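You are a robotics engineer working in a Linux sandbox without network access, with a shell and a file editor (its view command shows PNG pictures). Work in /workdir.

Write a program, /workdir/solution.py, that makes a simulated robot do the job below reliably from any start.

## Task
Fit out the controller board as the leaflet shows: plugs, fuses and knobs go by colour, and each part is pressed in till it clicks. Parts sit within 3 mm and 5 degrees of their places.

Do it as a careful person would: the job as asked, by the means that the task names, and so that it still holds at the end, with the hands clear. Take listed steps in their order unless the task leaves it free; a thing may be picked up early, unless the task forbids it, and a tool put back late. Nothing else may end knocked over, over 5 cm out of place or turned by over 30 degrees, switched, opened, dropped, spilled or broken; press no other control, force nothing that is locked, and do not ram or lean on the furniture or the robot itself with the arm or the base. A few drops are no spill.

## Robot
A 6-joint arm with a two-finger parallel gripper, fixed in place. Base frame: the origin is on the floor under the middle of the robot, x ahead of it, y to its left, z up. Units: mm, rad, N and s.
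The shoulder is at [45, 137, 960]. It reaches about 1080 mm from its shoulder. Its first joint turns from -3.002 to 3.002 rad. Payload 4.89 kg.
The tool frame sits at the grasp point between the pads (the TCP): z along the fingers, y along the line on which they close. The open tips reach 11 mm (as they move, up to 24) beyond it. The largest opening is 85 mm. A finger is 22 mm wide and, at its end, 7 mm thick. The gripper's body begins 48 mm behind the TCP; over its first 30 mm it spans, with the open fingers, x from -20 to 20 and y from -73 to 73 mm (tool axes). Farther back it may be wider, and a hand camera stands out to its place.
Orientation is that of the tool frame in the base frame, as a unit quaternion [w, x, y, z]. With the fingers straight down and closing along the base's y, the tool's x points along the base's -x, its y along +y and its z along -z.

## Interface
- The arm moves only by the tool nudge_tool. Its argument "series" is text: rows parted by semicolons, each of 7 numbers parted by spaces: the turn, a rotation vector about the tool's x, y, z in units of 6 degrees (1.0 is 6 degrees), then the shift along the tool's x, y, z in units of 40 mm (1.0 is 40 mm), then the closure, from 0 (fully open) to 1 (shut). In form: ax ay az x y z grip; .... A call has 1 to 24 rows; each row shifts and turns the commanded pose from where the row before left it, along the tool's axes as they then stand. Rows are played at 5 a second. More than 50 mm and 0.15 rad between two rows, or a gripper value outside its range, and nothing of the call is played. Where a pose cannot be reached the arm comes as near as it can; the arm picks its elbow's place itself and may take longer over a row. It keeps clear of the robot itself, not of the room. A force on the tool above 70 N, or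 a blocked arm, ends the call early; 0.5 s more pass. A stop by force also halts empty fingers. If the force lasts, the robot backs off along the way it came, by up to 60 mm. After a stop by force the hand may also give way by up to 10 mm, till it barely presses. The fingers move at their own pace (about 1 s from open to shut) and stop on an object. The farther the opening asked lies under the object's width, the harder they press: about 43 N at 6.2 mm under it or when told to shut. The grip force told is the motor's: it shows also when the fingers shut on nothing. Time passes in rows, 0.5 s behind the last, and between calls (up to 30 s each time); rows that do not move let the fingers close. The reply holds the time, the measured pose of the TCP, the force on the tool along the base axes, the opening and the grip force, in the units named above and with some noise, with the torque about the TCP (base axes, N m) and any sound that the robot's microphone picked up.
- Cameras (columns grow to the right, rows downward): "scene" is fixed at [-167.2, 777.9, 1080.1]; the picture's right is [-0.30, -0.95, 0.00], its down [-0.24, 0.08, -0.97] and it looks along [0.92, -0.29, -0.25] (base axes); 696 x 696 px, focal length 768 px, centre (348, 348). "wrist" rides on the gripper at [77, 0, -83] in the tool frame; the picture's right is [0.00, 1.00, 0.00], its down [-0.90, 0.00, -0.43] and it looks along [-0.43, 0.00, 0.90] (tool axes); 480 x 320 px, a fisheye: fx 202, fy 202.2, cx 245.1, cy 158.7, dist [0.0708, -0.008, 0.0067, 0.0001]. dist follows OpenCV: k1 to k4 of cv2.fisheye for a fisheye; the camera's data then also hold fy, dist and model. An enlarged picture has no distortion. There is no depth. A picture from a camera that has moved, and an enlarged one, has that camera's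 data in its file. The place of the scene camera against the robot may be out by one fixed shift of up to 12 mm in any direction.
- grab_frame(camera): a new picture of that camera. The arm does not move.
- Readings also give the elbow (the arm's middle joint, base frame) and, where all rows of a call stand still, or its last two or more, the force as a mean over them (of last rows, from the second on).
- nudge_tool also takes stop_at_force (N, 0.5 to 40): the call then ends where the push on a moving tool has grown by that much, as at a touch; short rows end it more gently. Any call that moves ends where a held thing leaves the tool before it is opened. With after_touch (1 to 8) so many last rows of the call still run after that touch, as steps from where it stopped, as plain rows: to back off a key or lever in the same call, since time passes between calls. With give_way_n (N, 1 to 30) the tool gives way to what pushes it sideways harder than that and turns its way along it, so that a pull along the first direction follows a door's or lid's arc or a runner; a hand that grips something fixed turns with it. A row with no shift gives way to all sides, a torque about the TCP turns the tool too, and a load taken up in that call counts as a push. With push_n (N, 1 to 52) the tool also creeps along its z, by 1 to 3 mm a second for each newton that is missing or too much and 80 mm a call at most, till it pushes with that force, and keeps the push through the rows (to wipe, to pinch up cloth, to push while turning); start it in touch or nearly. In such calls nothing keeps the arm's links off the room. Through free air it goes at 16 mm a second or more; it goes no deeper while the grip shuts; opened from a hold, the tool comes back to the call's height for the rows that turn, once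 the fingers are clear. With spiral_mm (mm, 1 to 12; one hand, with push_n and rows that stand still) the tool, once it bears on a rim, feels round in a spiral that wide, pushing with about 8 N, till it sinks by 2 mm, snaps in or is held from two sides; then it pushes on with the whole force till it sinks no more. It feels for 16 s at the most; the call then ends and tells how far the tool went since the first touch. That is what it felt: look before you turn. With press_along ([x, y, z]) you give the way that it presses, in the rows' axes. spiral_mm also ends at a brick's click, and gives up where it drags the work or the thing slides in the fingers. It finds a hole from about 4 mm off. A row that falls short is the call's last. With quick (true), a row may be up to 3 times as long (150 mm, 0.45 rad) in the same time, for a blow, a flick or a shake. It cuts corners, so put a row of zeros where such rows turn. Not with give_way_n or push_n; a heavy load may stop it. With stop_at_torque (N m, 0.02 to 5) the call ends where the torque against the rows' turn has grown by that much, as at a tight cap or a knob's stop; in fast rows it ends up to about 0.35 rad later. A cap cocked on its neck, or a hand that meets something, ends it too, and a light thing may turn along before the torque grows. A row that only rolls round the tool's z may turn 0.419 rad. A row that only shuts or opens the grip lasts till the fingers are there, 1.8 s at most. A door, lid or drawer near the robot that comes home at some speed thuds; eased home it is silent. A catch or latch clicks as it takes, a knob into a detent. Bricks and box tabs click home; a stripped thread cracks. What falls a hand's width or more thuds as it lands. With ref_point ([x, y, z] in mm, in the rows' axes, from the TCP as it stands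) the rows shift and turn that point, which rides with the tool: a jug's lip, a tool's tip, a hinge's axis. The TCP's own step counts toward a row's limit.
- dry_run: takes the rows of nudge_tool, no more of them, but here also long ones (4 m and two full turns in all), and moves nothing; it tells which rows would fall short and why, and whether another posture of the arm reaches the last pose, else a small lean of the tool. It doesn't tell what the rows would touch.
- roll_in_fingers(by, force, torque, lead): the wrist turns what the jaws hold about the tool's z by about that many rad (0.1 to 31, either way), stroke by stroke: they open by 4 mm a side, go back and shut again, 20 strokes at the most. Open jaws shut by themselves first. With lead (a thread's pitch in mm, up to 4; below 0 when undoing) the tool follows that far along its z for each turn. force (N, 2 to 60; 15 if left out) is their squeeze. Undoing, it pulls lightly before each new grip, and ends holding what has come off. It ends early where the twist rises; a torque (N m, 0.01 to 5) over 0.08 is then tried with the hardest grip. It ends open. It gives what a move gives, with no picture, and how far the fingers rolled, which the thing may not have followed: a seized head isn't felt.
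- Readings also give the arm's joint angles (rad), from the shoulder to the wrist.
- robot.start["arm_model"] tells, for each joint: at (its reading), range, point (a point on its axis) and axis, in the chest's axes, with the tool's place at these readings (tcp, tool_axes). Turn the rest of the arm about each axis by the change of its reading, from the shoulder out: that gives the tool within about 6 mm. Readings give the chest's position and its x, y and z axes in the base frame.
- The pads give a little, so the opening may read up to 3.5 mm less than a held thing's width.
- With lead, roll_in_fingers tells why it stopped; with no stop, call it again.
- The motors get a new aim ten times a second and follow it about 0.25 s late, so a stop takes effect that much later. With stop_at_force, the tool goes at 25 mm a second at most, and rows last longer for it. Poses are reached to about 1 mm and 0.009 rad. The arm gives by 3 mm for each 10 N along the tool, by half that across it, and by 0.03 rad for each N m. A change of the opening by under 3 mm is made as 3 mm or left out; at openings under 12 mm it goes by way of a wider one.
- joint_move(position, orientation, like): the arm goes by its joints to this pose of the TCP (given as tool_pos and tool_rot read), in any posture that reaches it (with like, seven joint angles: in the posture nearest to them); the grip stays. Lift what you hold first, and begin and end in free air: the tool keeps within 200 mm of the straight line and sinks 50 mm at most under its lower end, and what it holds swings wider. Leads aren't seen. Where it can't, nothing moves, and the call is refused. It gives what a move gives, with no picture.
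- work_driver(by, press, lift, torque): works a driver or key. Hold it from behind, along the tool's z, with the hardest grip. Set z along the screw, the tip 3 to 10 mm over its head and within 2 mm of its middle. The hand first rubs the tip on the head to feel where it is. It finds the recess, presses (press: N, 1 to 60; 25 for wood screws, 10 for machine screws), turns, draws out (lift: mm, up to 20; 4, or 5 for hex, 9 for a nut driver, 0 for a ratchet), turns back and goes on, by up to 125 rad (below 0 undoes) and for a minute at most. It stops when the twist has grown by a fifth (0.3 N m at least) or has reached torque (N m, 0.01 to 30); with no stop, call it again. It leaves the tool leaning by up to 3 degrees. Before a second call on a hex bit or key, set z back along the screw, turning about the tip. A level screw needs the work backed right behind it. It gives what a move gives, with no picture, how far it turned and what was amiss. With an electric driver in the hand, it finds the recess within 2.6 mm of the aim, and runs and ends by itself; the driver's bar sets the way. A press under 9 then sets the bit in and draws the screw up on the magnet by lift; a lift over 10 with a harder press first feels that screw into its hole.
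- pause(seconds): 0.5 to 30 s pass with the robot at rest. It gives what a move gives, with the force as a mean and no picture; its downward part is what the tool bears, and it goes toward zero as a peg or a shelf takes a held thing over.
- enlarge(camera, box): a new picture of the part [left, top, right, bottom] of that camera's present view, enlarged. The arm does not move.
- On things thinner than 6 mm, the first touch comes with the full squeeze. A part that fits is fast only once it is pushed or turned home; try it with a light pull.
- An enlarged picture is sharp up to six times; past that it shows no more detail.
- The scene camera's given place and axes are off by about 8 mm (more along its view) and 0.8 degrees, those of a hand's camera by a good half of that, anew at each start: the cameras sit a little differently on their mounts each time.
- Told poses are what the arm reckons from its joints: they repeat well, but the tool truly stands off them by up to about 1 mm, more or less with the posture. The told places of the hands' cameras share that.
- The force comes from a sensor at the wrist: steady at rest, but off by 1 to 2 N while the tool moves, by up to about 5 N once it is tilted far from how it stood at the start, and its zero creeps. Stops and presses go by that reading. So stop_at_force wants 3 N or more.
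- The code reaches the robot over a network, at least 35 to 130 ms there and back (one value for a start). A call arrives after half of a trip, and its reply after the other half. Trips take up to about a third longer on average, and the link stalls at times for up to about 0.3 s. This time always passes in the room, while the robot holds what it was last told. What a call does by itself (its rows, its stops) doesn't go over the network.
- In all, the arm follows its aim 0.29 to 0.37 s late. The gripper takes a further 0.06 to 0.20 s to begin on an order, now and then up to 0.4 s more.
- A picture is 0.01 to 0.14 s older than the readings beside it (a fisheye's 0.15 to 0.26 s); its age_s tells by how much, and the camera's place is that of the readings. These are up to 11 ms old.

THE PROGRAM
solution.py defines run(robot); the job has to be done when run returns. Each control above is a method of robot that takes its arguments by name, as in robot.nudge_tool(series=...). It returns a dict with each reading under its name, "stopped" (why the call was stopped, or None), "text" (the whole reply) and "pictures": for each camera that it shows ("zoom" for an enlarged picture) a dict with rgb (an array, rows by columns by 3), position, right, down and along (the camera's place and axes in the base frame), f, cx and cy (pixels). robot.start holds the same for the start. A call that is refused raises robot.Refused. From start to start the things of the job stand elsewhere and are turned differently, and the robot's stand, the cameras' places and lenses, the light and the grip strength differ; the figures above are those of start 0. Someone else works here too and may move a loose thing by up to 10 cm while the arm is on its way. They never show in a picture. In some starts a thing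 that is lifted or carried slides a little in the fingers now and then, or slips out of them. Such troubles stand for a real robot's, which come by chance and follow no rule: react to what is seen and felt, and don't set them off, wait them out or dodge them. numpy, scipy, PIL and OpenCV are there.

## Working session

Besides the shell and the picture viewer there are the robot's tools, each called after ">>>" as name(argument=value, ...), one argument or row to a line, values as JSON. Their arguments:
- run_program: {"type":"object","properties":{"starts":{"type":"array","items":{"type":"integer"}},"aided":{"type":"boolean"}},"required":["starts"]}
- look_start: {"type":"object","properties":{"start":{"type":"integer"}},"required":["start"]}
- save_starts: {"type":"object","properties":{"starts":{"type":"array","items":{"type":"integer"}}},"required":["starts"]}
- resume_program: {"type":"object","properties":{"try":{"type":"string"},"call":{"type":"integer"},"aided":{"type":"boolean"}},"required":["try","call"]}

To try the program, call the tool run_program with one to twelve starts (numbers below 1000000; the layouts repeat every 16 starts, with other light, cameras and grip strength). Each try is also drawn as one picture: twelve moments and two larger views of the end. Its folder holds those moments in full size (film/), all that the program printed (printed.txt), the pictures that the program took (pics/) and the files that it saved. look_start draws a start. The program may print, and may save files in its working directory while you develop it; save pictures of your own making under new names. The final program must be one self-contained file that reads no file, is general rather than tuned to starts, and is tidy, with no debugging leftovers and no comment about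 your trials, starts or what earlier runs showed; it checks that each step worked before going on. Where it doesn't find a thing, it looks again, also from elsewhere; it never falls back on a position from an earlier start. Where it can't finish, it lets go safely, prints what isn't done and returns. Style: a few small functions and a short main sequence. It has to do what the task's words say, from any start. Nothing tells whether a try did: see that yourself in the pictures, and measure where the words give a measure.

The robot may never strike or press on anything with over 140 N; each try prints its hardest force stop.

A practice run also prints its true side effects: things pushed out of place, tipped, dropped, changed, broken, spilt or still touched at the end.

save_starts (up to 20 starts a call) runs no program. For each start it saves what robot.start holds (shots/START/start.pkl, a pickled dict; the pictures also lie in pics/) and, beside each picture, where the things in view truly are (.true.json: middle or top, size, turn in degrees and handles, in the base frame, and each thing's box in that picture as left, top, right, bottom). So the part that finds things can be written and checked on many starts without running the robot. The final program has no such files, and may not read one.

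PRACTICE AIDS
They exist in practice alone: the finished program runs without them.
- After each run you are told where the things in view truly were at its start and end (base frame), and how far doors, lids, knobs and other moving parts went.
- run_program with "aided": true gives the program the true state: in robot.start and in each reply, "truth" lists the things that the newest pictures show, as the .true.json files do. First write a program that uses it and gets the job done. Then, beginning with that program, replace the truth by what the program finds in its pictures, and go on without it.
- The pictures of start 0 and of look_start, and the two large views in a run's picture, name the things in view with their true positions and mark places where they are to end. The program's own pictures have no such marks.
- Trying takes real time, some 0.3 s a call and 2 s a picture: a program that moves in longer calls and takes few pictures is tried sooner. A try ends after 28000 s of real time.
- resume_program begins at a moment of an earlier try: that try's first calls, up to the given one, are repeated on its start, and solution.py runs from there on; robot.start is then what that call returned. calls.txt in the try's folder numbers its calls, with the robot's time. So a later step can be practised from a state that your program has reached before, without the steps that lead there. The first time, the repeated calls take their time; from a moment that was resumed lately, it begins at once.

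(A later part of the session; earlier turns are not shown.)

>>> run_program(
  starts=[16,33,2,3,4,5,6,23],
)

```text
start 16: the program ran to its end; ended at 470 s after 264 calls; force stops 0; side effects: none; picture: runs/017_start16/film.png
truly, at the start (base frame, mm): green terminal plug middle [547.0, 813.0, 758.0], turned 94.0 degrees; orange terminal plug middle [562.0, 752.0, 763.0], turned -30.0 degrees; blue terminal plug middle [641.0, 721.0, 758.0], turned -62.0 degrees; grey terminal plug middle [625.0, 665.0, 768.0], turned -45.0 degrees; white relay middle [457.0, 608.0, 764.0], turned 94.0 degrees; white relay middle [505.0, 645.0, 764.0], turned 175.0 degrees; white relay middle [692.0, 678.0, 758.0], turned -96.0 degrees; red fuse middle [479.0, 566.0, 753.0], turned -141.0 degrees; blue fuse middle [505.0, 559.0, 759.0], turned 27.0 degrees; yellow fuse middle [360.0, 672.0, 753.0], turned 120.0 degrees; plug-in transformer middle [642.0, 392.0, 765.0], turned 66.0 degrees; purple driver card middle [817.0, 404.0, 763.0], turned 48.0 degrees; purple driver card middle [886.0, 277.0, 763.0], turned 94.0 degrees; red knob middle [846.0, 247.0, 764.0], turned -31.0 degrees; white knob middle [757.0, 355.0, 764.0], turned -45.0 degrees; blue knob middle [794.0, 242.0, 758.0], turned 23.0 degrees
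truly, at the end (base frame, mm): green terminal plug middle [669.0, 612.0, 784.0], turned 135.0 degrees; orange terminal plug middle [562.0, 752.0, 763.0], turned -30.0 degrees; blue terminal plug middle [642.0, 721.0, 758.0], turned -60.0 degrees; grey terminal plug middle [625.0, 665.0, 768.0], turned -45.0 degrees; white relay middle [457.0, 608.0, 764.0], turned 94.0 degrees; white relay middle [656.0, 554.0, 787.0], turned 135.0 degrees; white relay middle [692.0, 678.0, 758.0], turned -96.0 degrees; red fuse middle [479.0, 566.0, 753.0], turned -141.0 degrees; blue fuse middle [614.0, 523.0, 783.0], turned 135.0 degrees; yellow fuse middle [360.0, 672.0, 753.0], turned 120.0 degrees; plug-in transformer middle [565.0, 395.0, 764.0], turned 80.0 degrees; purple driver card middle [819.0, 406.0, 763.0], turned 49.0 degrees; purple driver card middle [886.0, 277.0, 763.0], turned 94.0 degrees; red knob middle [847.0, 247.0, 764.0], turned -31.0 degrees; white knob middle [688.0, 447.0, 786.0], turned -8.0 degrees; blue knob middle [794.0, 242.0, 758.0], turned 23.0 degrees

start 33: the program ran to its end; ended at 302 s after 185 calls; force stops 0; side effects: none; picture: runs/017_start33/film.png
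truly, at the start (base frame, mm): green terminal plug middle [533.0, 797.0, 763.0], turned 47.0 degrees; orange terminal plug middle [527.0, 762.0, 768.0], turned -45.0 degrees; blue terminal plug middle [558.0, 731.0, 768.0], turned -45.0 degrees; grey terminal plug middle [617.0, 748.0, 757.0], turned -51.0 degrees; white relay middle [457.0, 718.0, 767.0], turned -54.0 degrees; white relay middle [353.0, 680.0, 758.0], turned 126.0 degrees; white relay middle [398.0, 731.0, 764.0], turned -68.0 degrees; red fuse middle [435.0, 601.0, 753.0], turned -165.0 degrees; blue fuse middle [485.0, 607.0, 759.0], turned 42.0 degrees; yellow fuse middle [408.0, 657.0, 759.0], turned -153.0 degrees; plug-in transformer middle [939.0, 375.0, 767.0], turned 11.0 degrees; purple driver card middle [746.0, 438.0, 763.0], turned 97.0 degrees; purple driver card middle [756.0, 275.0, 759.0], turned 93.0 degrees; red knob middle [838.0, 311.0, 764.0], turned -69.0 degrees; white knob middle [706.0, 376.0, 764.0], turned -169.0 degrees; blue knob middle [781.0, 352.0, 764.0], turned -55.0 degrees
truly, at the end (base frame, mm): green terminal plug middle [534.0, 797.0, 763.0], turned 47.0 degrees; orange terminal plug middle [666.0, 615.0, 784.0], turned -45.0 degrees; blue terminal plug middle [559.0, 731.0, 768.0], turned -45.0 degrees; grey terminal plug middle [617.0, 748.0, 757.0], turned -51.0 degrees; white relay middle [646.0, 565.0, 787.0], turned 135.0 degrees; white relay middle [353.0, 680.0, 758.0], turned 126.0 degrees; white relay middle [399.0, 731.0, 764.0], turned -68.0 degrees; red fuse middle [435.0, 601.0, 753.0], turned -165.0 degrees; blue fuse middle [485.0, 607.0, 759.0], turned 42.0 degrees; yellow fuse middle [408.0, 657.0, 759.0], turned -153.0 degrees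; plug-in transformer middle [674.0, 537.0, 791.0], turned 45.0 degrees; purple driver card middle [747.0, 438.0, 763.0], turned 97.0 degrees; purple driver card middle [756.0, 275.0, 759.0], turned 93.0 degrees; red knob middle [838.0, 311.0, 764.0], turned -69.0 degrees; white knob middle [706.0, 377.0, 764.0], turned -169.0 degrees; blue knob middle [781.0, 353.0, 764.0], turned -55.0 degrees

start 2: the program ran to its end; ended at 546 s after 308 calls; force stops 0; side effects: none; picture: runs/017_start2/film.png
truly, at the start (base frame, mm): green terminal plug middle [478.0, 767.0, 757.0], turned -78.0 degrees; orange terminal plug middle [494.0, 643.0, 762.0], turned 83.0 degrees; blue terminal plug middle [536.0, 672.0, 757.0], turned -71.0 degrees; grey terminal plug middle [519.0, 559.0, 768.0], turned -45.0 degrees; white relay middle [469.0, 568.0, 764.0], turned -122.0 degrees; white relay middle [333.0, 489.0, 758.0], turned 66.0 degrees; white relay middle [366.0, 675.0, 758.0], turned 0.0 degrees; red fuse middle [380.0, 522.0, 767.0], turned -45.0 degrees; blue fuse middle [412.0, 530.0, 759.0], turned 20.0 degrees; yellow fuse middle [313.0, 570.0, 759.0], turned 123.0 degrees; plug-in transformer middle [711.0, 309.0, 772.0], turned -49.0 degrees; purple driver card middle [681.0, 172.0, 763.0], turned 30.0 degrees; purple driver card middle [607.0, 229.0, 760.0], turned -138.0 degrees; red knob middle [751.0, 212.0, 764.0], turned -72.0 degrees; white knob middle [658.0, 255.0, 764.0], turned -45.0 degrees; blue knob middle [632.0, 188.0, 760.0], turned -34.0 degrees
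truly, at the end (base frame, mm): green terminal plug middle [478.0, 767.0, 757.0], turned -78.0 degrees; orange terminal plug middle [495.0, 644.0, 762.0], turned 81.0 degrees; blue terminal plug middle [631.0, 437.0, 784.0], turned 135.0 degrees; grey terminal plug middle [519.0, 559.0, 768.0], turned -45.0 degrees; white relay middle [470.0, 568.0, 764.0], turned -122.0 degrees; white relay middle [333.0, 489.0, 758.0], turned 66.0 degrees; white relay middle [525.0, 474.0, 787.0], turned 135.0 degrees; red fuse middle [381.0, 522.0, 767.0], turned -45.0 degrees; blue fuse middle [412.0, 530.0, 759.0], turned 20.0 degrees; yellow fuse middle [530.0, 395.0, 783.0], turned 135.0 degrees; plug-in transformer middle [604.0, 395.0, 787.0], turned -45.0 degrees; purple driver card middle [654.0, 371.0, 793.0], turned 135.0 degrees; purple driver card middle [607.0, 228.0, 760.0], turned -135.0 degrees; red knob middle [751.0, 212.0, 764.0], turned -72.0 degrees; white knob middle [658.0, 255.0, 764.0], turned -45.0 degrees; blue knob middle [607.0, 315.0, 786.0], turned -148.0 degrees

start 3: the program ran to its end; ended at 415 s after 256 calls; force stops 0; side effects: none; picture: runs/017_start3/film.png
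truly, at the start (base frame, mm): green terminal plug middle [567.0, 652.0, 768.0], turned -45.0 degrees; orange terminal plug middle [598.0, 621.0, 768.0], turned -45.0 degrees; blue terminal plug middle [643.0, 625.0, 763.0], turned -128.0 degrees; grey terminal plug middle [660.0, 559.0, 768.0], turned -45.0 degrees; white relay middle [550.0, 443.0, 764.0], turned 172.0 degrees; white relay middle [529.0, 666.0, 764.0], turned -126.0 degrees; white relay middle [499.0, 501.0, 764.0], turned 37.0 degrees; red fuse middle [572.0, 536.0, 762.0], turned -27.0 degrees; blue fuse middle [557.0, 506.0, 759.0], turned -79.0 degrees; yellow fuse middle [508.0, 584.0, 759.0], turned -119.0 degrees; plug-in transformer middle [842.0, 272.0, 770.0], turned -32.0 degrees; purple driver card middle [906.0, 214.0, 764.0], turned -166.0 degrees; purple driver card middle [764.0, 243.0, 763.0], turned 89.0 degrees; red knob middle [869.0, 146.0, 764.0], turned 79.0 degrees; white knob middle [782.0, 192.0, 758.0], turned -90.0 degrees; blue knob middle [834.0, 182.0, 764.0], turned 9.0 degrees
truly, at the end (base frame, mm): green terminal plug middle [567.0, 652.0, 768.0], turned -45.0 degrees; orange terminal plug middle [598.0, 621.0, 768.0], turned -45.0 degrees; blue terminal plug middle [643.0, 625.0, 763.0], turned -128.0 degrees; grey terminal plug middle [810.0, 399.0, 784.0], turned -45.0 degrees; white relay middle [717.0, 423.0, 787.0], turned 135.0 degrees; white relay middle [530.0, 666.0, 764.0], turned -126.0 degrees; white relay middle [499.0, 501.0, 764.0], turned 37.0 degrees; red fuse middle [627.0, 440.0, 783.0], turned 135.0 degrees; blue fuse middle [557.0, 506.0, 759.0], turned -79.0 degrees; yellow fuse middle [508.0, 584.0, 759.0], turned -119.0 degrees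; plug-in transformer middle [745.0, 395.0, 787.0], turned -45.0 degrees; purple driver card middle [906.0, 214.0, 764.0], turned -166.0 degrees; purple driver card middle [765.0, 247.0, 763.0], turned 90.0 degrees; red knob middle [698.0, 366.0, 786.0], turned 95.0 degrees; white knob middle [782.0, 192.0, 758.0], turned -90.0 degrees; blue knob middle [834.0, 182.0, 764.0], turned 9.0 degrees

start 4: the program ran to its end; ended at 449 s after 249 calls; force stops 0; side effects: none; picture: runs/017_start4/film.png
truly, at the start (base frame, mm): green terminal plug middle [489.0, 742.0, 757.0], turned 1.0 degrees; orange terminal plug middle [449.0, 679.0, 763.0], turned -126.0 degrees; blue terminal plug middle [452.0, 625.0, 768.0], turned -45.0 degrees; grey terminal plug middle [528.0, 676.0, 757.0], turned -150.0 degrees; white relay middle [332.0, 628.0, 767.0], turned -21.0 degrees; white relay middle [281.0, 584.0, 764.0], turned 130.0 degrees; white relay middle [398.0, 649.0, 764.0], turned -160.0 degrees; red fuse middle [365.0, 561.0, 759.0], turned 147.0 degrees; blue fuse middle [384.0, 518.0, 767.0], turned -45.0 degrees; yellow fuse middle [306.0, 596.0, 767.0], turned -45.0 degrees; plug-in transformer middle [650.0, 342.0, 770.0], turned -19.0 degrees; purple driver card middle [802.0, 277.0, 763.0], turned 136.0 degrees; purple driver card middle [447.0, 369.0, 757.0], turned 174.0 degrees; red knob middle [650.0, 202.0, 764.0], turned 39.0 degrees; white knob middle [609.0, 275.0, 764.0], turned 38.0 degrees; blue knob middle [660.0, 273.0, 764.0], turned 100.0 degrees
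truly, at the end (base frame, mm): green terminal plug middle [527.0, 541.0, 784.0], turned 135.0 degrees; orange terminal plug middle [449.0, 679.0, 763.0], turned -126.0 degrees; blue terminal plug middle [452.0, 625.0, 768.0], turned -45.0 degrees; grey terminal plug middle [528.0, 676.0, 757.0], turned -150.0 degrees; white relay middle [332.0, 628.0, 767.0], turned -22.0 degrees; white relay middle [515.0, 484.0, 787.0], turned 135.0 degrees; white relay middle [398.0, 649.0, 764.0], turned -160.0 degrees; red fuse middle [365.0, 561.0, 759.0], turned 147.0 degrees; blue fuse middle [472.0, 453.0, 783.0], turned 135.0 degrees; yellow fuse middle [306.0, 596.0, 767.0], turned -45.0 degrees; plug-in transformer middle [568.0, 431.0, 787.0], turned -45.0 degrees; purple driver card middle [801.0, 279.0, 763.0], turned 136.0 degrees; purple driver card middle [447.0, 369.0, 757.0], turned 174.0 degrees; red knob middle [650.0, 202.0, 764.0], turned 39.0 degrees; white knob middle [641.0, 302.0, 766.0], turned 96.0 degrees; blue knob middle [661.0, 273.0, 764.0], turned 100.0 degrees

start 5: the program ran to its end; ended at 555 s after 313 calls; force stops 0; side effects: none; picture: runs/017_start5/film.png
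truly, at the start (base frame, mm): green terminal plug middle [489.0, 793.0, 757.0], turned 162.0 degrees; orange terminal plug middle [607.0, 768.0, 757.0], turned -67.0 degrees; blue terminal plug middle [558.0, 661.0, 768.0], turned -45.0 degrees; grey terminal plug middle [608.0, 677.0, 761.0], turned 147.0 degrees; white relay middle [488.0, 649.0, 767.0], turned 18.0 degrees; white relay middle [569.0, 401.0, 761.0], turned 87.0 degrees; white relay middle [478.0, 691.0, 766.0], turned 152.0 degrees; red fuse middle [441.0, 616.0, 759.0], turned 102.0 degrees; blue fuse middle [467.0, 568.0, 759.0], turned 56.0 degrees; yellow fuse middle [350.0, 640.0, 757.0], turned -153.0 degrees; plug-in transformer middle [801.0, 182.0, 767.0], turned -44.0 degrees; purple driver card middle [884.0, 245.0, 761.0], turned 4.0 degrees; purple driver card middle [816.0, 431.0, 765.0], turned -128.0 degrees; red knob middle [838.0, 270.0, 764.0], turned 163.0 degrees; white knob middle [776.0, 292.0, 764.0], turned 66.0 degrees; blue knob middle [750.0, 221.0, 760.0], turned -30.0 degrees
truly, at the end (base frame, mm): green terminal plug middle [489.0, 793.0, 757.0], turned 162.0 degrees; orange terminal plug middle [665.0, 544.0, 784.0], turned 135.0 degrees; blue terminal plug middle [559.0, 661.0, 768.0], turned -45.0 degrees; grey terminal plug middle [608.0, 677.0, 759.0], turned 144.0 degrees; white relay middle [488.0, 649.0, 767.0], turned 18.0 degrees; white relay middle [568.0, 400.0, 761.0], turned 87.0 degrees; white relay middle [595.0, 545.0, 787.0], turned 136.0 degrees; red fuse middle [441.0, 616.0, 759.0], turned 102.0 degrees; blue fuse middle [467.0, 568.0, 759.0], turned 56.0 degrees; yellow fuse middle [359.0, 646.0, 758.0], turned -140.0 degrees; plug-in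 transformer middle [674.0, 467.0, 787.0], turned -45.0 degrees; purple driver card middle [885.0, 245.0, 760.0], turned 3.0 degrees; purple driver card middle [700.0, 417.0, 793.0], turned 135.0 degrees; red knob middle [838.0, 270.0, 764.0], turned 163.0 degrees; white knob middle [776.0, 293.0, 764.0], turned 66.0 degrees; blue knob middle [705.0, 360.0, 764.0], turned 22.0 degrees

start 6: the program ran to its end; ended at 465 s after 281 calls; force stops 0; side effects: none; picture: runs/017_start6/film.png
truly, at the start (base frame, mm): green terminal plug middle [452.0, 906.0, 757.0], turned 60.0 degrees; orange terminal plug middle [477.0, 863.0, 757.0], turned -143.0 degrees; blue terminal plug middle [488.0, 731.0, 768.0], turned -45.0 degrees; grey terminal plug middle [545.0, 735.0, 762.0], turned 120.0 degrees; white relay middle [306.0, 662.0, 761.0], turned 160.0 degrees; white relay middle [457.0, 667.0, 767.0], turned 116.0 degrees; white relay middle [345.0, 621.0, 758.0], turned -116.0 degrees; red fuse middle [380.0, 663.0, 767.0], turned -45.0 degrees; blue fuse middle [401.0, 598.0, 759.0], turned -164.0 degrees; yellow fuse middle [296.0, 749.0, 753.0], turned 8.0 degrees; plug-in transformer middle [744.0, 465.0, 773.0], turned 150.0 degrees; purple driver card middle [737.0, 347.0, 763.0], turned 150.0 degrees; purple driver card middle [814.0, 352.0, 763.0], turned 134.0 degrees; red knob middle [755.0, 296.0, 764.0], turned -48.0 degrees; white knob middle [621.0, 351.0, 760.0], turned -25.0 degrees; blue knob middle [701.0, 397.0, 764.0], turned -82.0 degrees
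truly, at the end (base frame, mm): green terminal plug middle [452.0, 906.0, 757.0], turned 60.0 degrees; orange terminal plug middle [477.0, 863.0, 757.0], turned -143.0 degrees; blue terminal plug middle [630.0, 579.0, 784.0], turned -45.0 degrees; grey terminal plug middle [546.0, 736.0, 761.0], turned 122.0 degrees; white relay middle [576.0, 565.0, 787.0], turned 134.0 degrees; white relay middle [457.0, 667.0, 767.0], turned 116.0 degrees; white relay middle [345.0, 621.0, 758.0], turned -116.0 degrees; red fuse middle [485.0, 582.0, 783.0], turned 135.0 degrees; blue fuse middle [401.0, 598.0, 759.0], turned -164.0 degrees; yellow fuse middle [296.0, 749.0, 753.0], turned 8.0 degrees; plug-in transformer middle [604.0, 537.0, 787.0], turned 135.0 degrees; purple driver card middle [655.0, 513.0, 793.0], turned 135.0 degrees; purple driver card middle [815.0, 352.0, 763.0], turned 134.0 degrees; red knob middle [556.0, 508.0, 786.0], turned -41.0 degrees; white knob middle [621.0, 351.0, 760.0], turned -25.0 degrees; blue knob middle [701.0, 397.0, 764.0], turned -81.0 degrees

start 23: the program ran to its end; ended at 470 s after 283 calls; force stops 0; side effects: none; picture: runs/017_start23/film.png
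truly, at the start (base frame, mm): green terminal plug middle [537.0, 672.0, 763.0], turned -33.0 degrees; orange terminal plug middle [598.0, 621.0, 768.0], turned -45.0 degrees; blue terminal plug middle [678.0, 618.0, 757.0], turned -102.0 degrees; grey terminal plug middle [660.0, 559.0, 768.0], turned -45.0 degrees; white relay middle [608.0, 372.0, 762.0], turned 114.0 degrees; white relay middle [570.0, 527.0, 767.0], turned -152.0 degrees; white relay middle [730.0, 573.0, 758.0], turned -25.0 degrees; red fuse middle [528.0, 467.0, 759.0], turned 177.0 degrees; blue fuse middle [560.0, 411.0, 753.0], turned 125.0 degrees; yellow fuse middle [423.0, 590.0, 753.0], turned 52.0 degrees; plug-in transformer middle [920.0, 323.0, 772.0], turned 39.0 degrees; purple driver card middle [963.0, 205.0, 763.0], turned 33.0 degrees; purple driver card middle [1014.0, 229.0, 760.0], turned -28.0 degrees; red knob middle [898.0, 154.0, 764.0], turned -81.0 degrees; white knob middle [751.0, 221.0, 758.0], turned 34.0 degrees; blue knob middle [869.0, 241.0, 764.0], turned -140.0 degrees
truly, at the end (base frame, mm): green terminal plug middle [538.0, 673.0, 763.0], turned -33.0 degrees; orange terminal plug middle [599.0, 621.0, 768.0], turned -45.0 degrees; blue terminal plug middle [678.0, 619.0, 757.0], turned -102.0 degrees; grey terminal plug middle [811.0, 400.0, 784.0], turned -44.0 degrees; white relay middle [608.0, 371.0, 762.0], turned 116.0 degrees; white relay middle [570.0, 527.0, 766.0], turned -150.0 degrees; white relay middle [667.0, 475.0, 787.0], turned 135.0 degrees; red fuse middle [528.0, 467.0, 759.0], turned 177.0 degrees; blue fuse middle [560.0, 411.0, 753.0], turned 125.0 degrees; yellow fuse middle [673.0, 396.0, 783.0], turned 135.0 degrees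; plug-in transformer middle [746.0, 396.0, 791.0], turned 45.0 degrees; purple driver card middle [963.0, 206.0, 763.0], turned 33.0 degrees; purple driver card middle [771.0, 347.0, 792.0], turned 135.0 degrees; red knob middle [899.0, 155.0, 764.0], turned -81.0 degrees; white knob middle [751.0, 221.0, 758.0], turned 34.0 degrees; blue knob middle [749.0, 316.0, 786.0], turned -96.0 degrees
```

```bash
cd /workdir/runs; cat > /workdir/dev/prof.py <<'E'
import sys,re,glob
rows={}
for f in sorted(glob.glob('/workdir/runs/%s*/log.txt'%sys.argv[1])):
    s=f.split('start')[1].split('/')[0]; pre=[]
    for l in open(f):
        w=l.split()
        if w[1] in('move','TROUBLE'): pre=[' '.join(w[1:])]
        if w[1]=='TROUBLE': print(s,pre)
        if w[1] in('in','board'): pre.append(' '.join(w[1:]))
        if w[1]=='PROF':
            v=[float(x) for x in re.findall(r'-?\d+\.?\d*',l.split(w[3],1)[1])]
            rows.setdefault((w[3],s),(pre,[]))[1].append(v)
for (k,s),(pre,R) in sorted(rows.items()):
    if k not in sys.argv[2:]: continue
    print(k,s,' | '.join(pre))
    print('    ',' '.join('%.1f:%.0f%s'%(r[3],r[6],'*'*int(r[-1])) for r in R if r[6]>.7 or r[-1]),' lat',[(r[1],r[2],r[4],r[5]) for r in R[-2:-1]])
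E
python3 /workdir/dev/prof.py 017 plug relay transformer card fuse knob
```

```text
16 ['TROUBLE copper transformer AssertionError()']
16 ["TROUBLE purple card Trouble('the grip missed')"]
3 ["TROUBLE purple card Trouble('the grip missed')"]
33 ["TROUBLE purple card Trouble('there is no way there')"]
33 ["TROUBLE red fuse Trouble('there is no way there')"]
33 ["TROUBLE red knob Trouble('there is no way there')"]
4 ["TROUBLE purple card Trouble('the grip missed')"]
4 ["TROUBLE white knob Trouble('stopped in row 6: the held thing left the tool; the commanded pose is now the measured one')"]
5 ["TROUBLE yellow fuse Trouble('the grip missed')"]
card 2 move purple card 0.57 True 42 [ 0. 0.91 -0.42] 28.0 | in hand 0.91 [ 0.44 -0.6 0.15 0.15 -0.25 -0.11] | board 0.94 [0.18 0.22 0.13]
     7.3:1 6.4:2 6.0:3 5.7:4 5.2:6 5.0:6 4.6:8 4.5:9 3.7:9 3.4:10 3.2:11 2.7:12 2.5:13 0.2:11*  lat [(0.22, -0.37, -0.29, 0.95)]
card 23 move purple card 0.77 True 42 [ 0. 0.64 -0.77] 3.0 | in hand 0.49 [-0.58 -1.5 0.03 -2.48 0.23 -0.73] | board 0.49 [ 0.69 0.76 -0.29]
     9.2:1 8.8:2 8.5:3 8.3:4 8.0:5 8.0:6 7.7:8 7.6:8 7.6:10 7.5:12 7.5:12 7.2:13 7.1:15 7.1:15 3.5:12 2.9:11 1.9:10*  lat [(0.65, -0.52, 2.87, -0.13)]
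card 5 move purple card 0.43 True 42 [ 0. 0.9 -0.43] 28.0 | in hand 0.81 [ 0.03 -0.11 -0.16 0.08 0.36 0.9 ] | board 0.76 [ 0.48 0.13 -0.15]
     5.9:3 5.9:3 5.7:5 5.6:7 5.6:7 5.2:10 5.1:11 5.0:12 4.8:14 4.7:15 4.7:16 4.6:18 4.5:20 0.2:13*  lat [(-0.62, -0.86, -3.02, -0.97)]
card 6 move purple card 0.63 True 42 [ 0. 0.87 -0.5 ] 23.0 | in hand 0.89 [-0.46 0.61 -0.35 0.13 0.63 -1.01] | board 0.85 [-0.06 0.37 0.33]
     7.7:1 7.2:2 6.8:3 6.3:4 6.1:5 6.1:5 6.0:7 5.9:9 5.8:11 5.7:12 5.7:13 5.5:15 5.4:17 1.1:10 -0.0:10*  lat [(0.33, -0.07, 0.28, 0.27)]
fuse 16 move blue fuse 1.3 True 19 [ 0. 0.76 -0.64] 13.0 | in hand 0.75 [-0.01 0.31 -0.14 -0.34 0.03 0.08] | board 0.84 [-0.14 0.14 0.06]
     8.0:2 7.6:3 7.5:3 7.4:4 7.0:6 6.5:6 6.1:8 5.3:7 5.0:8 4.5:10 4.4:10 4.0:12 1.2:7* 1.1:8*  lat [(0.33, -0.51, 0.74, 0.95)]
fuse 2 move yellow fuse 1.41 True 19 [ 0. 0.76 -0.65] 13.0 | in hand 0.75 [ 0.07 -0.21 0.15 0.22 -0.03 -0.15] | board 0.81 [0.07 0.32 0.21]
     7.8:1 7.2:2 6.7:3 6.4:3 5.9:4 5.8:4 5.4:6 5.2:7 4.8:9 4.8:9 3.7:10 3.2:11 3.0:12 0.1:8* 0.1:8*  lat [(0.3, -0.01, 0.49, -2.01)]
fuse 23 move yellow fuse 0.97 True 19 [ 0. 0.71 -0.71] 8.0 | in hand 0.62 [ 0. -0.93 0.07 -4.57 -0.01 -0.09] | board 0.53 [ 0.04 0.74 -0.21]
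     8.4:1 8.0:2 7.8:2 7.7:3 6.9:3 6.9:5 6.4:6 6.1:6 5.8:8 5.8:8 4.7:8 4.3:10 4.2:10 3.9:11 3.7:12 0.6:9*  lat [(0.13, -0.2, 0.41, -4.8)]
fuse 3 move red fuse 1.76 True 19 [ 0. 0.87 -0.5 ] 23.0 | in hand 0.84 [-0.37 1.1 -0.3 3.62 -0.18 -0.42] | board 0.89 [0.32 0.45 0.05]
     8.0:1 7.5:2 6.8:3 6.6:3 6.2:4 6.0:5 5.7:7 5.6:7 4.4:8 4.0:9 3.9:10 3.4:11 3.2:12 0.6:8*  lat [(0.14, 0.34, 0.73, -1.96)]
fuse 4 move blue fuse 0.08 True 6 [-0. 0. -1.] 37.0 | in hand 0.72 [-0.41 -0.54 0.26 -0.18 -1.07 -0.12] | board 0.82 [0. 0.83 0.05]
     7.3:1 6.8:2 5.9:4 5.9:4 5.7:5 5.4:7 5.2:8 4.2:8 3.9:10 3.7:10 3.4:11 3.2:12 0.2:9*  lat [(-0.09, 0.39, 0.15, -2.94)]
fuse 6 move red fuse 0.08 True 6 [-0. 0. -1.] 37.0 | in hand 0.84 [ 0.05 0.08 0.05 0.08 -0.46 0.03] | board 0.89 [-0.31 0.43 0.33]
     6.9:1 6.4:2 5.6:3 5.4:4 5.4:4 5.1:6 4.9:8 4.9:9 4.8:11 4.8:13 4.8:13 4.7:15 -0.3:9*  lat [(0.0, 0.18, 0.29, -4.09)]
knob 16 move white knob 0.11 True 20 [ 0. 0. -1.] 37.0 | in hand 0.79 [-0.15 0.52 0.01 0.43 -0.51 -0.01] | board 0.73 [0.03 0.27 0.03]
     1.5:2 1.5:2 1.4:4 1.4:6 1.3:8 1.3:10 1.3:10 1.3:12 1.2:14 1.1:16 0.6:16*  lat [(0.15, 0.35, -1.22, -4.03)]
knob 2 move blue knob 0.34 True 20 [-0.91 0. -0.42] 28.0 | in hand 0.77 [ 0.01 0.6 0.17 0.04 0.11 -0.03] | board 0.67 [ 0.31 0.13 -0.04]
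     7.6:2 1.1:1 0.9:5 0.9:6 0.8:8 0.7:11 0.6:11 0.4:14 -0.3:16*  lat [(0.25, 0.07, -1.51, -1.22)]
knob 23 move blue knob 0.11 True 20 [-0. -0.01 -1. ] 37.0 | in hand 0.62 [-0.56 0.78 0.87 0.68 0.04 -0.02] | board 0.33 [-0.04 -0.16 -0.21]
     3.3:2 3.3:3 3.2:5 3.1:7 3.1:7 2.7:8 2.6:11 2.6:11 2.5:13 1.8:14*  lat [(-0.17, 0.52, -1.68, -2.94)]
knob 3 move red knob 0.13 True 20 [ 0. 0. -1.] 37.0 | in hand 0.8 [-0.08 0.19 0.14 1.06 -0.22 -0.01] | board 0.88 [-0.04 0.24 0.01]
     0.7:2 0.6:3 0.6:5 0.5:7 0.5:8 0.5:8 0.5:11 0.4:12 0.3:14 -0.5:14*  lat [(-0.05, 0.14, -0.33, 0.34)]
knob 5 move blue knob 0.49 True 20 [-0.71 0. -0.71] 8.0 | in hand 0.38 [-0.16 0.05 0.75 0.94 -0. -0.01] | board 0.9 [0.26 0.41 0.02]
     12.9:2 12.9:5 12.9:5 12.8:8 12.7:10 12.5:13 12.5:13 12.5:15 12.3:17 12.1:20 11.9:20 11.7:22 11.6:23 11.4:25 10.3:25 10.0:26 9.9:26 9.3:26 8.5:27 7.7:27 7.4:29 7.3:29 6.6:30 6.1:30 6.0:29 5.3:31 5.0:32 4.8:32 3.9:32 3.7:32  lat [(6.94, 1.48, 6.84, -2.71)]
knob 6 move red knob 0.12 True 20 [-0. -0. -1.] 37.0 | in hand 0.72 [-0.23 0. 0. -0.66 0.05 0.01] | board 0.85 [0.16 0.19 0.09]
     1.3:2 1.2:2 1.1:4 1.0:6 0.9:8 0.9:9 0.8:11 0.7:13 -0.2:14*  lat [(0.0, 0.18, -0.82, -3.05)]
plug 16 move green plug 0.64 True 16 [ 0. 0.5 -0.87] 67.0 | in hand 0.9 [ 0.37 0.15 0.3 -0.08 -0.09 -0.02] | board 0.83 [-0.26 -0.02 0.26]
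     7.8:1 7.4:2 6.8:3 6.6:4 6.3:5 6.3:6 6.1:7 5.9:8 5.8:9 5.6:10 4.5:10 4.4:11 4.0:12 4.0:13 3.9:14 3.6:15 3.5:15 -0.5:11*  lat [(0.4, 0.04, -0.78, -2.3)]
plug 2 move blue plug 0.36 True 24 [ 0. 0.71 -0.7 ] 9.0 | in hand 0.83 [ 0.49 0.43 -0.05 1.82 0.28 0.12] | board 0.95 [-0.04 0.09 0.11]
     7.2:2 6.3:3 6.1:3 6.0:4 5.7:5 5.4:7 5.3:7 5.1:9 4.3:9 4.1:10 3.7:11 3.6:12 3.2:14 3.0:14 -0.5:11*  lat [(0.48, -1.08, -0.91, -0.45)]
plug 23 move grey plug 0.05 True 31 [ 0. 0. -1.] 37.0 | in hand 0.64 [ 0.6 0.02 -0.47 0.06 -0.35 -0.1 ] | board 0.88 [ 0.43 1.42 -0.45]
     9.2:1 8.5:3 8.2:3 8.0:5 7.9:5 7.7:7 7.3:8 7.3:9 6.4:9 6.1:11 6.0:11 5.5:13 5.4:13 5.1:14 1.9:10*  lat [(0.85, -0.98, -1.55, -3.44)]
plug 3 move grey plug 0.05 True 31 [-0. -0. -1.] 37.0 | in hand 0.65 [-0.34 0.24 0.17 0.48 0.17 0.02] | board 0.92 [-0.35 0.06 -0.05]
     8.0:1 7.8:2 7.6:2 6.9:4 6.7:4 6.4:6 6.4:6 6.0:8 5.8:9 5.8:10 5.0:10 4.8:11 4.5:12 4.2:13 3.9:14 3.8:15 0.1:10*  lat [(0.16, 0.25, -1.23, -2.97)]
plug 33 move orange plug 0.07 True 24 [-0. -0. -1.] 37.0 | in hand 0.82 [ 0.28 -0.32 0.31 0.4 -0.07 0.11] | board 0.78 [-0.18 -0.04 0.11]
     8.2:2 8.0:3 7.2:4 7.0:4 6.9:5 6.7:6 6.7:8 6.7:10 6.8:10 6.8:12 6.7:14 6.7:15 6.6:15 4.2:14 4.1:15 4.1:15 0.4:11*  lat [(-0.37, 0.14, -0.7, -2.91)]
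plug 4 move green plug 0.49 True 16 [ 0. 0.42 -0.91] 62.0 | in hand 0.9 [ 0.19 -0.04 0.74 0.45 -0.23 -0.05] | board 0.71 [-0.24 -0.13 0.07]
     8.4:1 8.4:1 7.1:2 6.4:3 6.3:4 6.0:5 6.0:6 5.8:7 5.7:8 5.4:9 4.6:9 4.4:10 4.1:11 3.8:12 3.4:13 3.2:15 -0.4:10*  lat [(0.08, 0.02, -1.33, 0.43)]
plug 5 move orange plug 0.44 True 24 [ 0. 0.82 -0.57] 18.0 | in hand 0.93 [-0.6 -0.78 0.5 -0.17 -0.18 -0.05] | board 0.93 [ 0.24 -0.13 0.02]
     7.7:1 7.3:2 6.8:3 6.7:4 6.5:6 6.2:7 6.0:9 6.0:10 5.8:12 5.8:12 5.7:14 3.8:13 3.5:15 3.5:15 -0.1:10*  lat [(-0.02, -0.35, -0.4, -0.73)]
plug 6 move blue plug 0.05 True 24 [ 0. 0. -1.] 37.0 | in hand 0.84 [-0.15 -0.42 0.27 0.17 -0.03 -0.01] | board 0.87 [-0.06 -0.33 0.06]
     8.3:1 7.8:2 7.6:2 7.1:4 6.9:4 6.8:5 6.4:6 6.1:8 6.1:8 5.7:10 5.7:10 5.0:10 4.7:12 4.1:13 4.1:13 3.6:15 0.2:10*  lat [(0.01, 0.02, -0.75, -2.92)]
relay 16 move white relay 0.3 True 22 [ 0. 0.71 -0.7 ] 9.0 | in hand 0.99 [ 0.36 0.57 0.23 0.09 0.21 -0.04] | board 0.79 [-0.2 0.12 -0. ]
     8.1:2 7.7:2 7.2:4 6.8:4 6.3:6 6.2:6 6.0:8 4.8:8 4.8:8 4.7:9 4.5:10 4.2:11 4.0:12 3.5:14 3.5:14 0.1:10*  lat [(-0.08, -0.63, -1.41, -0.83)]
relay 2 move white relay 0.52 True 22 [ 0. 0.82 -0.57] 18.0 | in hand 0.99 [ 0.55 -0.42 0.13 -0.17 0.14 0.13] | board 0.83 [-0.08 0.52 0.04]
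     8.7:1 8.0:2 7.3:3 6.7:4 6.4:5 6.3:5 5.9:7 5.5:9 4.8:9 4.5:10 4.0:12 3.8:12 3.6:14 3.4:14 2.9:16 2.7:17 -0.7:11*  lat [(0.11, -0.89, -0.18, -0.4)]
relay 23 move white relay 0.69 True 22 [ 0. 0.91 -0.42] 28.0 | in hand 0.87 [-0.2 0.08 -0.05 1.65 0. 0.21] | board 0.57 [-0.53 1.62 0.11]
     6.2:1 5.8:3 5.7:5 5.7:5 5.3:6 5.2:8 5.2:9 5.2:11 5.0:13 4.8:13 4.8:16 4.7:18 0.9:16*  lat [(1.05, -1.01, 1.43, -2.45)]
relay 3 move white relay 0.48 True 22 [ 0. 0.7 -0.71] 8.0 | in hand 0.97 [-0.23 0.47 0.5 0.85 0. -0.13] | board 0.65 [0.13 0.28 0. ]
     7.7:1 6.9:2 6.5:2 6.0:4 5.8:5 5.7:5 5.1:6 4.8:8 4.8:8 3.9:8 3.6:10 3.5:10 2.9:11 2.4:13 2.5:14 2.1:16 -1.6:11*  lat [(0.01, -0.52, -0.4, -2.92)]
relay 33 move white relay 0.4 True 22 [ 0. 0.71 -0.71] 8.0 | in hand 0.98 [-0.66 -0.57 0.39 0.42 0.4 0.3 ] | board 0.65 [-0.03 0.22 -0.02]
     7.5:1 7.3:2 6.7:4 6.3:4 6.2:5 5.8:6 5.8:7 5.5:8 4.5:9 4.2:10 4.2:10 3.6:11 3.1:13 3.2:14 3.0:15 -0.5:10*  lat [(-0.12, -0.81, -0.32, -1.45)]
relay 4 move white relay 0.53 True 22 [ 0. 0.76 -0.65] 13.0 | in hand 0.89 [-0.83 -0.02 -0.21 -0.32 0. -0.01] | board 0.84 [0.33 0.52 0.02]
     7.8:2 7.3:3 7.0:4 6.5:5 6.2:5 6.2:6 5.5:7 5.2:9 5.2:9 4.5:9 4.0:11 4.0:11 3.5:13 3.2:14 3.0:15 2.8:16 -0.8:11*  lat [(0.33, -0.92, -0.67, -0.19)]
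relay 5 move white relay 0.72 True 22 [ 0. 0.57 -0.82] 72.0 | in hand 0.99 [-0.29 -0.7 0.32 -0.44 0.21 0.08] | board 0.89 [0.25 0.58 0.47]
     7.5:1 7.2:2 7.0:3 6.5:4 6.3:4 5.7:6 5.6:6 5.3:8 4.4:9 4.2:10 4.1:10 3.6:11 3.1:13 3.4:14 3.0:15 2.9:16 -0.9:11*  lat [(-0.24, -0.32, -0.76, -2.13)]
relay 6 move white relay 0.68 True 22 [ 0. 0.58 -0.82] 72.0 | in hand 0.77 [-0.02 -0.24 0.02 0.49 0.16 -0.03] | board 0.76 [-0.2 0.2 0.09]
     8.1:1 8.0:2 7.5:3 6.7:4 6.4:5 6.3:5 5.8:6 5.7:7 5.4:8 4.7:9 4.7:9 4.5:9 4.2:11 4.0:12 3.7:13 3.4:13 3.1:15 3.0:15 -0.8:10*  lat [(0.31, -0.81, 0.45, 0.59)]
transformer 2 move copper transformer 0.05 True 30 [-0. -0.01 -1. ] 37.0 | in hand 0.98 [ 0.35 -0.02 0.2 -0.7 -0.43 -0.34] | board 0.84 [-0.07 -0.1 0.05]
     0.7:3 0.7:5 0.7:5 0.6:7 0.5:9 0.5:11 0.5:12 0.4:14 0.3:16 0.3:18 0.3:18 0.2:20 0.2:22 0.1:24 0.1:24 -0.7:24*  lat [(0.59, 0.79, -1.08, -1.08)]
transformer 23 move copper transformer 0.06 True 30 [ 0. 0.18 -0.98] 47.0 | in hand 0.71 [-0.01 0.68 0.04 1.76 -0.29 0.19] | board 0.32 [ 0.49 0.84 -0.08]
     7.1:3 7.1:5 7.0:7 7.0:9 7.0:9 7.0:11 7.0:13 7.0:14 6.9:16 6.9:16 6.9:18 6.9:20 6.9:22 6.9:22 6.9:24 6.8:26 6.8:27 6.8:29 6.8:29 6.8:30 6.8:33 6.7:34 6.7:36 6.7:36 6.7:38  lat [(0.37, 0.52, -1.99, -5.78)]
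transformer 3 move copper transformer 0.05 True 30 [-0. -0. -1.] 37.0 | in hand 0.93 [ 0.11 0.1 -0.05 0.44 0.03 0.23] | board 0.87 [-0.19 0.12 0.16]
     0.8:2 0.7:3 0.7:5 0.7:7 0.7:7 0.7:8 0.6:10 0.6:12 0.6:12 0.5:14 0.5:15 0.4:18 0.3:19 0.3:19 0.3:21 0.2:23 -0.5:24*  lat [(0.54, 0.69, -1.55, -1.46)]
transformer 33 move copper transformer 0.06 True 30 [ 0. 0.18 -0.98] 47.0 | in hand 0.84 [-0.42 0.27 0.16 0.6 0.02 0.16] | board 0.86 [-0.13 0.06 0.14]
     3.7:2 3.6:3 3.6:5 3.6:6 3.6:8 3.6:8 3.6:10 3.6:12 3.6:14 3.6:16 3.6:16 3.6:18 3.6:19 3.6:21 3.5:23 3.5:23 3.5:24 3.5:26 3.4:27 3.4:29 3.4:31 3.4:31 3.4:32  lat [(0.12, 0.55, -2.51, -3.37)]
transformer 4 move copper transformer 0.05 True 30 [-0. -0. -1.] 37.0 | in hand 0.78 [-0.05 -0.04 -0.6 -0.56 0.29 -0.53] | board 0.88 [-0.09 -0.05 -0.09]
     1.1:3 1.0:5 1.0:5 1.0:8 0.9:10 0.8:12 0.8:12 0.7:14 0.7:16 0.6:18 0.6:19 0.5:20 0.5:23 0.4:23 -0.5:24*  lat [(0.28, 0.27, -1.32, -5.27)]
transformer 5 move copper transformer 0.06 True 30 [-0. -0.09 -1. ] 32.0 | in hand 0.86 [ 0.14 0.22 -0.19 -0.19 -0. -0.09] | board 0.8 [0.11 0.4 0.16]
     1.1:2 1.0:5 1.0:6 1.0:6 0.9:8 0.8:10 0.8:12 0.8:12 0.7:14 0.7:16 0.5:18 0.5:18 0.5:20 0.4:22 -0.4:22*  lat [(0.45, 0.68, -0.82, -4.55)]
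transformer 6 move copper transformer 0.05 True 30 [-0. -0. -1.] 37.0 | in hand 0.9 [-0.15 0.5 -0.5 0.41 -0.05 -0.15] | board 0.8 [ 0.17 -0.11 -0. ]
     2.2:1 2.3:1 0.7:3 0.6:5 0.6:5 0.6:7 0.6:9 0.5:11 0.5:11 0.5:13 0.4:15 0.4:17 0.6:17 0.6:19 0.6:21 0.5:23 0.4:23 -0.6:24*  lat [(-0.06, 0.57, -1.12, -5.96)]
```

```bash
cd /workdir/runs; for s in 16 3 4 5; do echo == $s; grep -B14 "TROUBLE.*\(missed\|left the\)" 017_start$s/log.txt | grep -v "PROF" | cut -c1-170; done; grep -A22 "inspect blue knob" 017_start5/log.txt | cut -c1-150
```

```text
== 16
 299.7       . 11  [171.85 -47.93  69.41] F [-0.28  1.27  1.6 ] w 85.1  
 302.7       . 11  [181.26   6.02  94.61] F [0.57 0.28 0.8 ] w 85.1  
 307.2       . 19  [150.85 -18.02  87.31] F [-0.85  2.26  1.6 ] w 85.1  
 307.2 inspect purple card [172.  14.  13.] 1766 0.66 [-0.06  0.03 -0.14 -0.01  0.   -0.  ]
 307.2       keep 20 inspect
 311.0       . 1  [150.85 -18.02  87.31] F [-0.71  2.26  1.5 ] w 49.2  
 316.5       . 38  [165.21   4.82  93.11] F [-1.27  1.41  1.2 ] w 49.2  
 320.0       . 38  [171.78  13.94  62.01] F [0.92 1.2  0.7 ] w 49.2  
 320.0 before 0.79 [ 0.06  0.08 -0.09]
 320.0       keep 21 before
 322.0       . 6 {'stop_at_force': 6} [171.71  14.01  46.01] F [-0.35  1.2   1.1 ] w 49.2  
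 324.1       . 7 {'stop_at_force': 5} [171.57  13.87  33.71] F [0.14 0.57 0.6 ] w 49.2  
 326.1       . 1  [171.85  13.87  36.01] F [0.07 0.07 4.1 ] w 34.0  
 326.1 gripped 34.0 [ 0.18  0.16 -2.16 -0.    0.   -0.01]
 326.1 TROUBLE purple card Trouble('the grip missed')
== 3
 246.8       . 1  [-11.98 -14.61  89.28] F [-0.85  0.85 -0.4 ] w 85.2  
 249.9       . 12  [ 166.71 -141.05   73.08] F [-0.57  0.42  0.  ] w 85.2  
 253.7       . 15  [138.23 -91.3   95.78] F [-0.78  0.07  0.2 ] w 85.2  
 258.2       . 19  [ 142.54 -150.41   67.38] F [-0.5   1.06  0.  ] w 85.2  
 258.2 inspect purple card [149. -87.  13.] 1640 0.83 [ 0.34  0.08 -0.03  0.01 -0.    0.02]
 258.2       keep 19 inspect
 262.0       . 1  [ 142.54 -150.41   67.48] F [-0.5   1.06  0.3 ] w 49.2  
 267.1       . 22  [150.1  -85.49  60.18] F [-0.71 -0.28  0.2 ] w 49.2  
 267.1 before 0.83 [-0.14  0.09 -0.53]
 267.1       keep 20 before
 269.1       . 6 {'stop_at_force': 6} [150.17 -85.7   44.48] F [-0.92  0.07  0.  ] w 49.2  
 271.1       . 7 {'stop_at_force': 5} [150.17 -85.7   32.78] F [-0.85 -0.14  0.5 ] w 49.2  
 273.2       . 1  [150.46 -85.7   35.68] F [-0.42 -2.69  6.7 ] w 33.1  
 273.2 gripped 33.1 [-0.38 -0.42 -3.44 -0.01  0.    0.  ]
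 273.2 TROUBLE purple card Trouble('the grip missed')
== 4
 318.8       . 15  [317.59  46.17  92.73] F [-1.06  0.92 -0.2 ] w 85.2  
 322.7       . 15  [263.56  32.34  79.53] F [ 0.07  0.64 -0.2 ] w 85.2  
 328.4       . 25  [336.81  19.85  74.63] F [-0.35 -1.34  0.6 ] w 85.2  
 329.4       . 25  [336.81  19.85  74.73] F [-0.28 -1.41  0.3 ] w 85.2  
 329.4 inspect purple card [301.  63.  13.] 1752 0.88 [ 0.15 -0.07  0.68  0.   -0.   -0.01]
 329.4       keep 22 inspect
 333.8       . 1  [336.81  19.85  74.73] F [-0.71 -1.27  0.4 ] w 49.3  
 338.7       . 21  [301.26  50.91  61.33] F [0.21 0.49 0.3 ] w 49.3  
 338.7 before 0.97 [-0.19 -0.06  0.01]
 338.7       keep 23 before
 340.9       . 6 {'stop_at_force': 6} [301.33  50.7   44.93] F [ 0.14  0.28 -0.5 ] w 49.3  
 343.0       . 7 {'stop_at_force': 5} [301.54  50.91  32.83] F [-0.14  0.    0.8 ] w 49.3  
 345.4       . 1  [302.25  51.06  36.23] F [0.21 1.06 4.9 ] w 33.5  
 345.4 gripped 33.5 [-0.31 -1.04 -3.47  0.01  0.    0.  ]
 345.4 TROUBLE purple card Trouble('the grip missed')
--
 429.2       . 16  [154.39 -75.29  97.13] F [1.27 0.99 0.6 ] w 84.9  
 429.2 inspect white knob [166. -75.  14.] 641 0.51 [ 0.49 -0.65 -0.11 -0.   -0.01 -1.45]
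 429.2       keep 30 inspect
 434.7       . 1  [154.39 -75.29  97.13] F [1.27 0.99 0.5 ] w 27.3  
 438.4       . 15  [161.53 -80.32  61.83] F [ 0.    1.13 -0.4 ] w 27.3  
 438.4 before 0.66 [0.25 0.02 0.04]
 438.4       keep 31 before
 440.6       . 6 {'stop_at_force': 6} [162.66 -79.61  46.73] F [-0.07  0.35  0.5 ] w 27.3  
 442.7       . 7 {'stop_at_force': 5} [161.67 -80.18  34.33] F [-0.21  0.35  0.3 ] w 27.3  
 444.1       . 1  [161.74 -80.11  34.33] F [-0.14  0.57  0.3 ] w 19.5  
 444.1 gripped 19.5 [ 0.27  0.25  0.04 -0.   -0.   -0.  ]
 445.4       . 3  [162.52 -79.61  49.63] F [-0.71  0.71 -0.6 ] w 19.5  
 445.4 move white knob 0.12 True 20 [ 0.  0. -1.] 37.0
 447.2       . 10  [ 60.22 -57.42  96.23] F [-0.14  0.99 -0.2 ] w 0.0 stopped in row 6: the held thing left the tool; the commanded pose is  
 447.2 TROUBLE white knob Trouble('stopped in row 6: the held thing left the tool; the commanded pose is now the measured one')
== 5
 444.6       . 13  [-332.23 -161.5    62.93] F [-0.71  0.57 -1.  ] w 85.2  
 450.2       . 36  [-303.14  -98.37  100.23] F [0.78 0.07 0.  ] w 85.2  
 453.4       . 36  [-293.51  -77.87   80.63] F [ 1.56 -0.28  1.7 ] w 85.2  
 453.4 inspect yellow fuse [-325. -100.    7.] 817 0.82 [-0.21  0.35  0.91  0.03  0.04 -0.01]
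 453.4       keep 31 inspect
 456.4       . 1  [-293.51  -77.87   80.63] F [ 1.7  -0.14  1.6 ] w 26.4  
 461.9       . 30  [-333.12 -102.17   96.13] F [-0.78  1.2   1.9 ] w 26.4  
 463.9       . 30  [-334.54 -103.02   57.83] F [-0.71  0.42  1.5 ] w 26.4  
 463.9 before 0.94 [0.1  0.3  0.04]
 463.9       keep 32 before
 466.0       . 6 {'stop_at_force': 6} [-332.91 -101.4    41.13] F [-0.14  0.57  2.  ] w 26.4  
 468.1       . 7 {'stop_at_force': 5} [-333.69 -100.48   29.83] F [-1.06  0.64  0.8 ] w 26.4  
 469.9       . 1  [-334.11 -100.48   31.83] F [-0.64  0.64  1.8 ] w 0.0 stopped in row 1: the held thing left the tool; the commanded pose is  
 469.9 gripped 0.0 [ 0.01 -0.45 -2.44  0.   -0.   -0.  ]
 469.9 TROUBLE yellow fuse Trouble('the grip missed')
 486.3 inspect blue knob [ 255. -114.   10.] 465 0.45 [-0.1  -0.12 14.4  -3.01  0.55  0.01]
 486.3       keep 33 inspect
 489.9       . 1  [ 252.79 -102.2    92.13] F [-0.21  0.07  2.2 ] w 26.8  
 492.5       . 9  [ 251.09 -102.06   58.43] F [0.78 1.2  3.4 ] w 26.8  
 492.5 before 0.37 [-0.17  0.21  0.13]
 492.5       keep 34 before
 494.6       . 6 {'stop_at_force': 6} [ 251.44 -102.55   42.83] F [0.28 0.42 3.8 ] w 26.8  
 496.7       . 7 {'stop_at_force': 5} [ 251.73 -102.41   31.13] F [0.57 0.57 3.4 ] w 26.8  
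 498.1       . 1  [ 251.66 -102.34   31.23] F [0.64 0.64 3.9 ] w 18.8  
 498.1 gripped 18.8 [-0.18  0.4  -0.09  0.    0.    0.  ]
 499.4       . 3  [ 251.8  -102.48   47.13] F [0.42 0.99 3.2 ] w 18.8  
 499.4 move blue knob 0.49 True 20 [-0.71  0.   -0.71] 8.0
 505.0       . 25  [105.31 -47.11  61.93] F [ 2.26 -0.85  1.  ] w 18.8  
 505.9       . 25  [105.31 -47.11  62.13] F [ 2.26 -0.99  0.8 ] w 18.8  
 505.9 in hand 0.38 [-0.16  0.05  0.75  0.94 -0.   -0.01]
 505.9       keep 35 hand
 505.9 board 0.9 [0.26 0.41 0.02]
 505.9       keep 36 board
 507.4       . 4 {'stop_at_force': 5} [106.52 -47.61  59.83] F [ 2.12 -0.28  1.5 ] w 18.8 stopped in row 4: the force on the tool changed by as much a
 508.9       . 3  [106.45 -47.53  59.83] F [ 2.26 -0.28  1.7 ] w 18.8  
 510.3       . 3  [106.45 -47.53  59.73] F [ 1.56 -0.57  3.9 ] w 18.8  
 510.3 PROF blue knob 0 [ 0.01  0.21 12.87] [-0.46 -0.19  2.46] [ 0.01  0.07 -0.02] 0
 511.6       . 3  [106.52 -47.61  59.73] F [ 1.2  -0.64  6.8 ] w 18.8  
```

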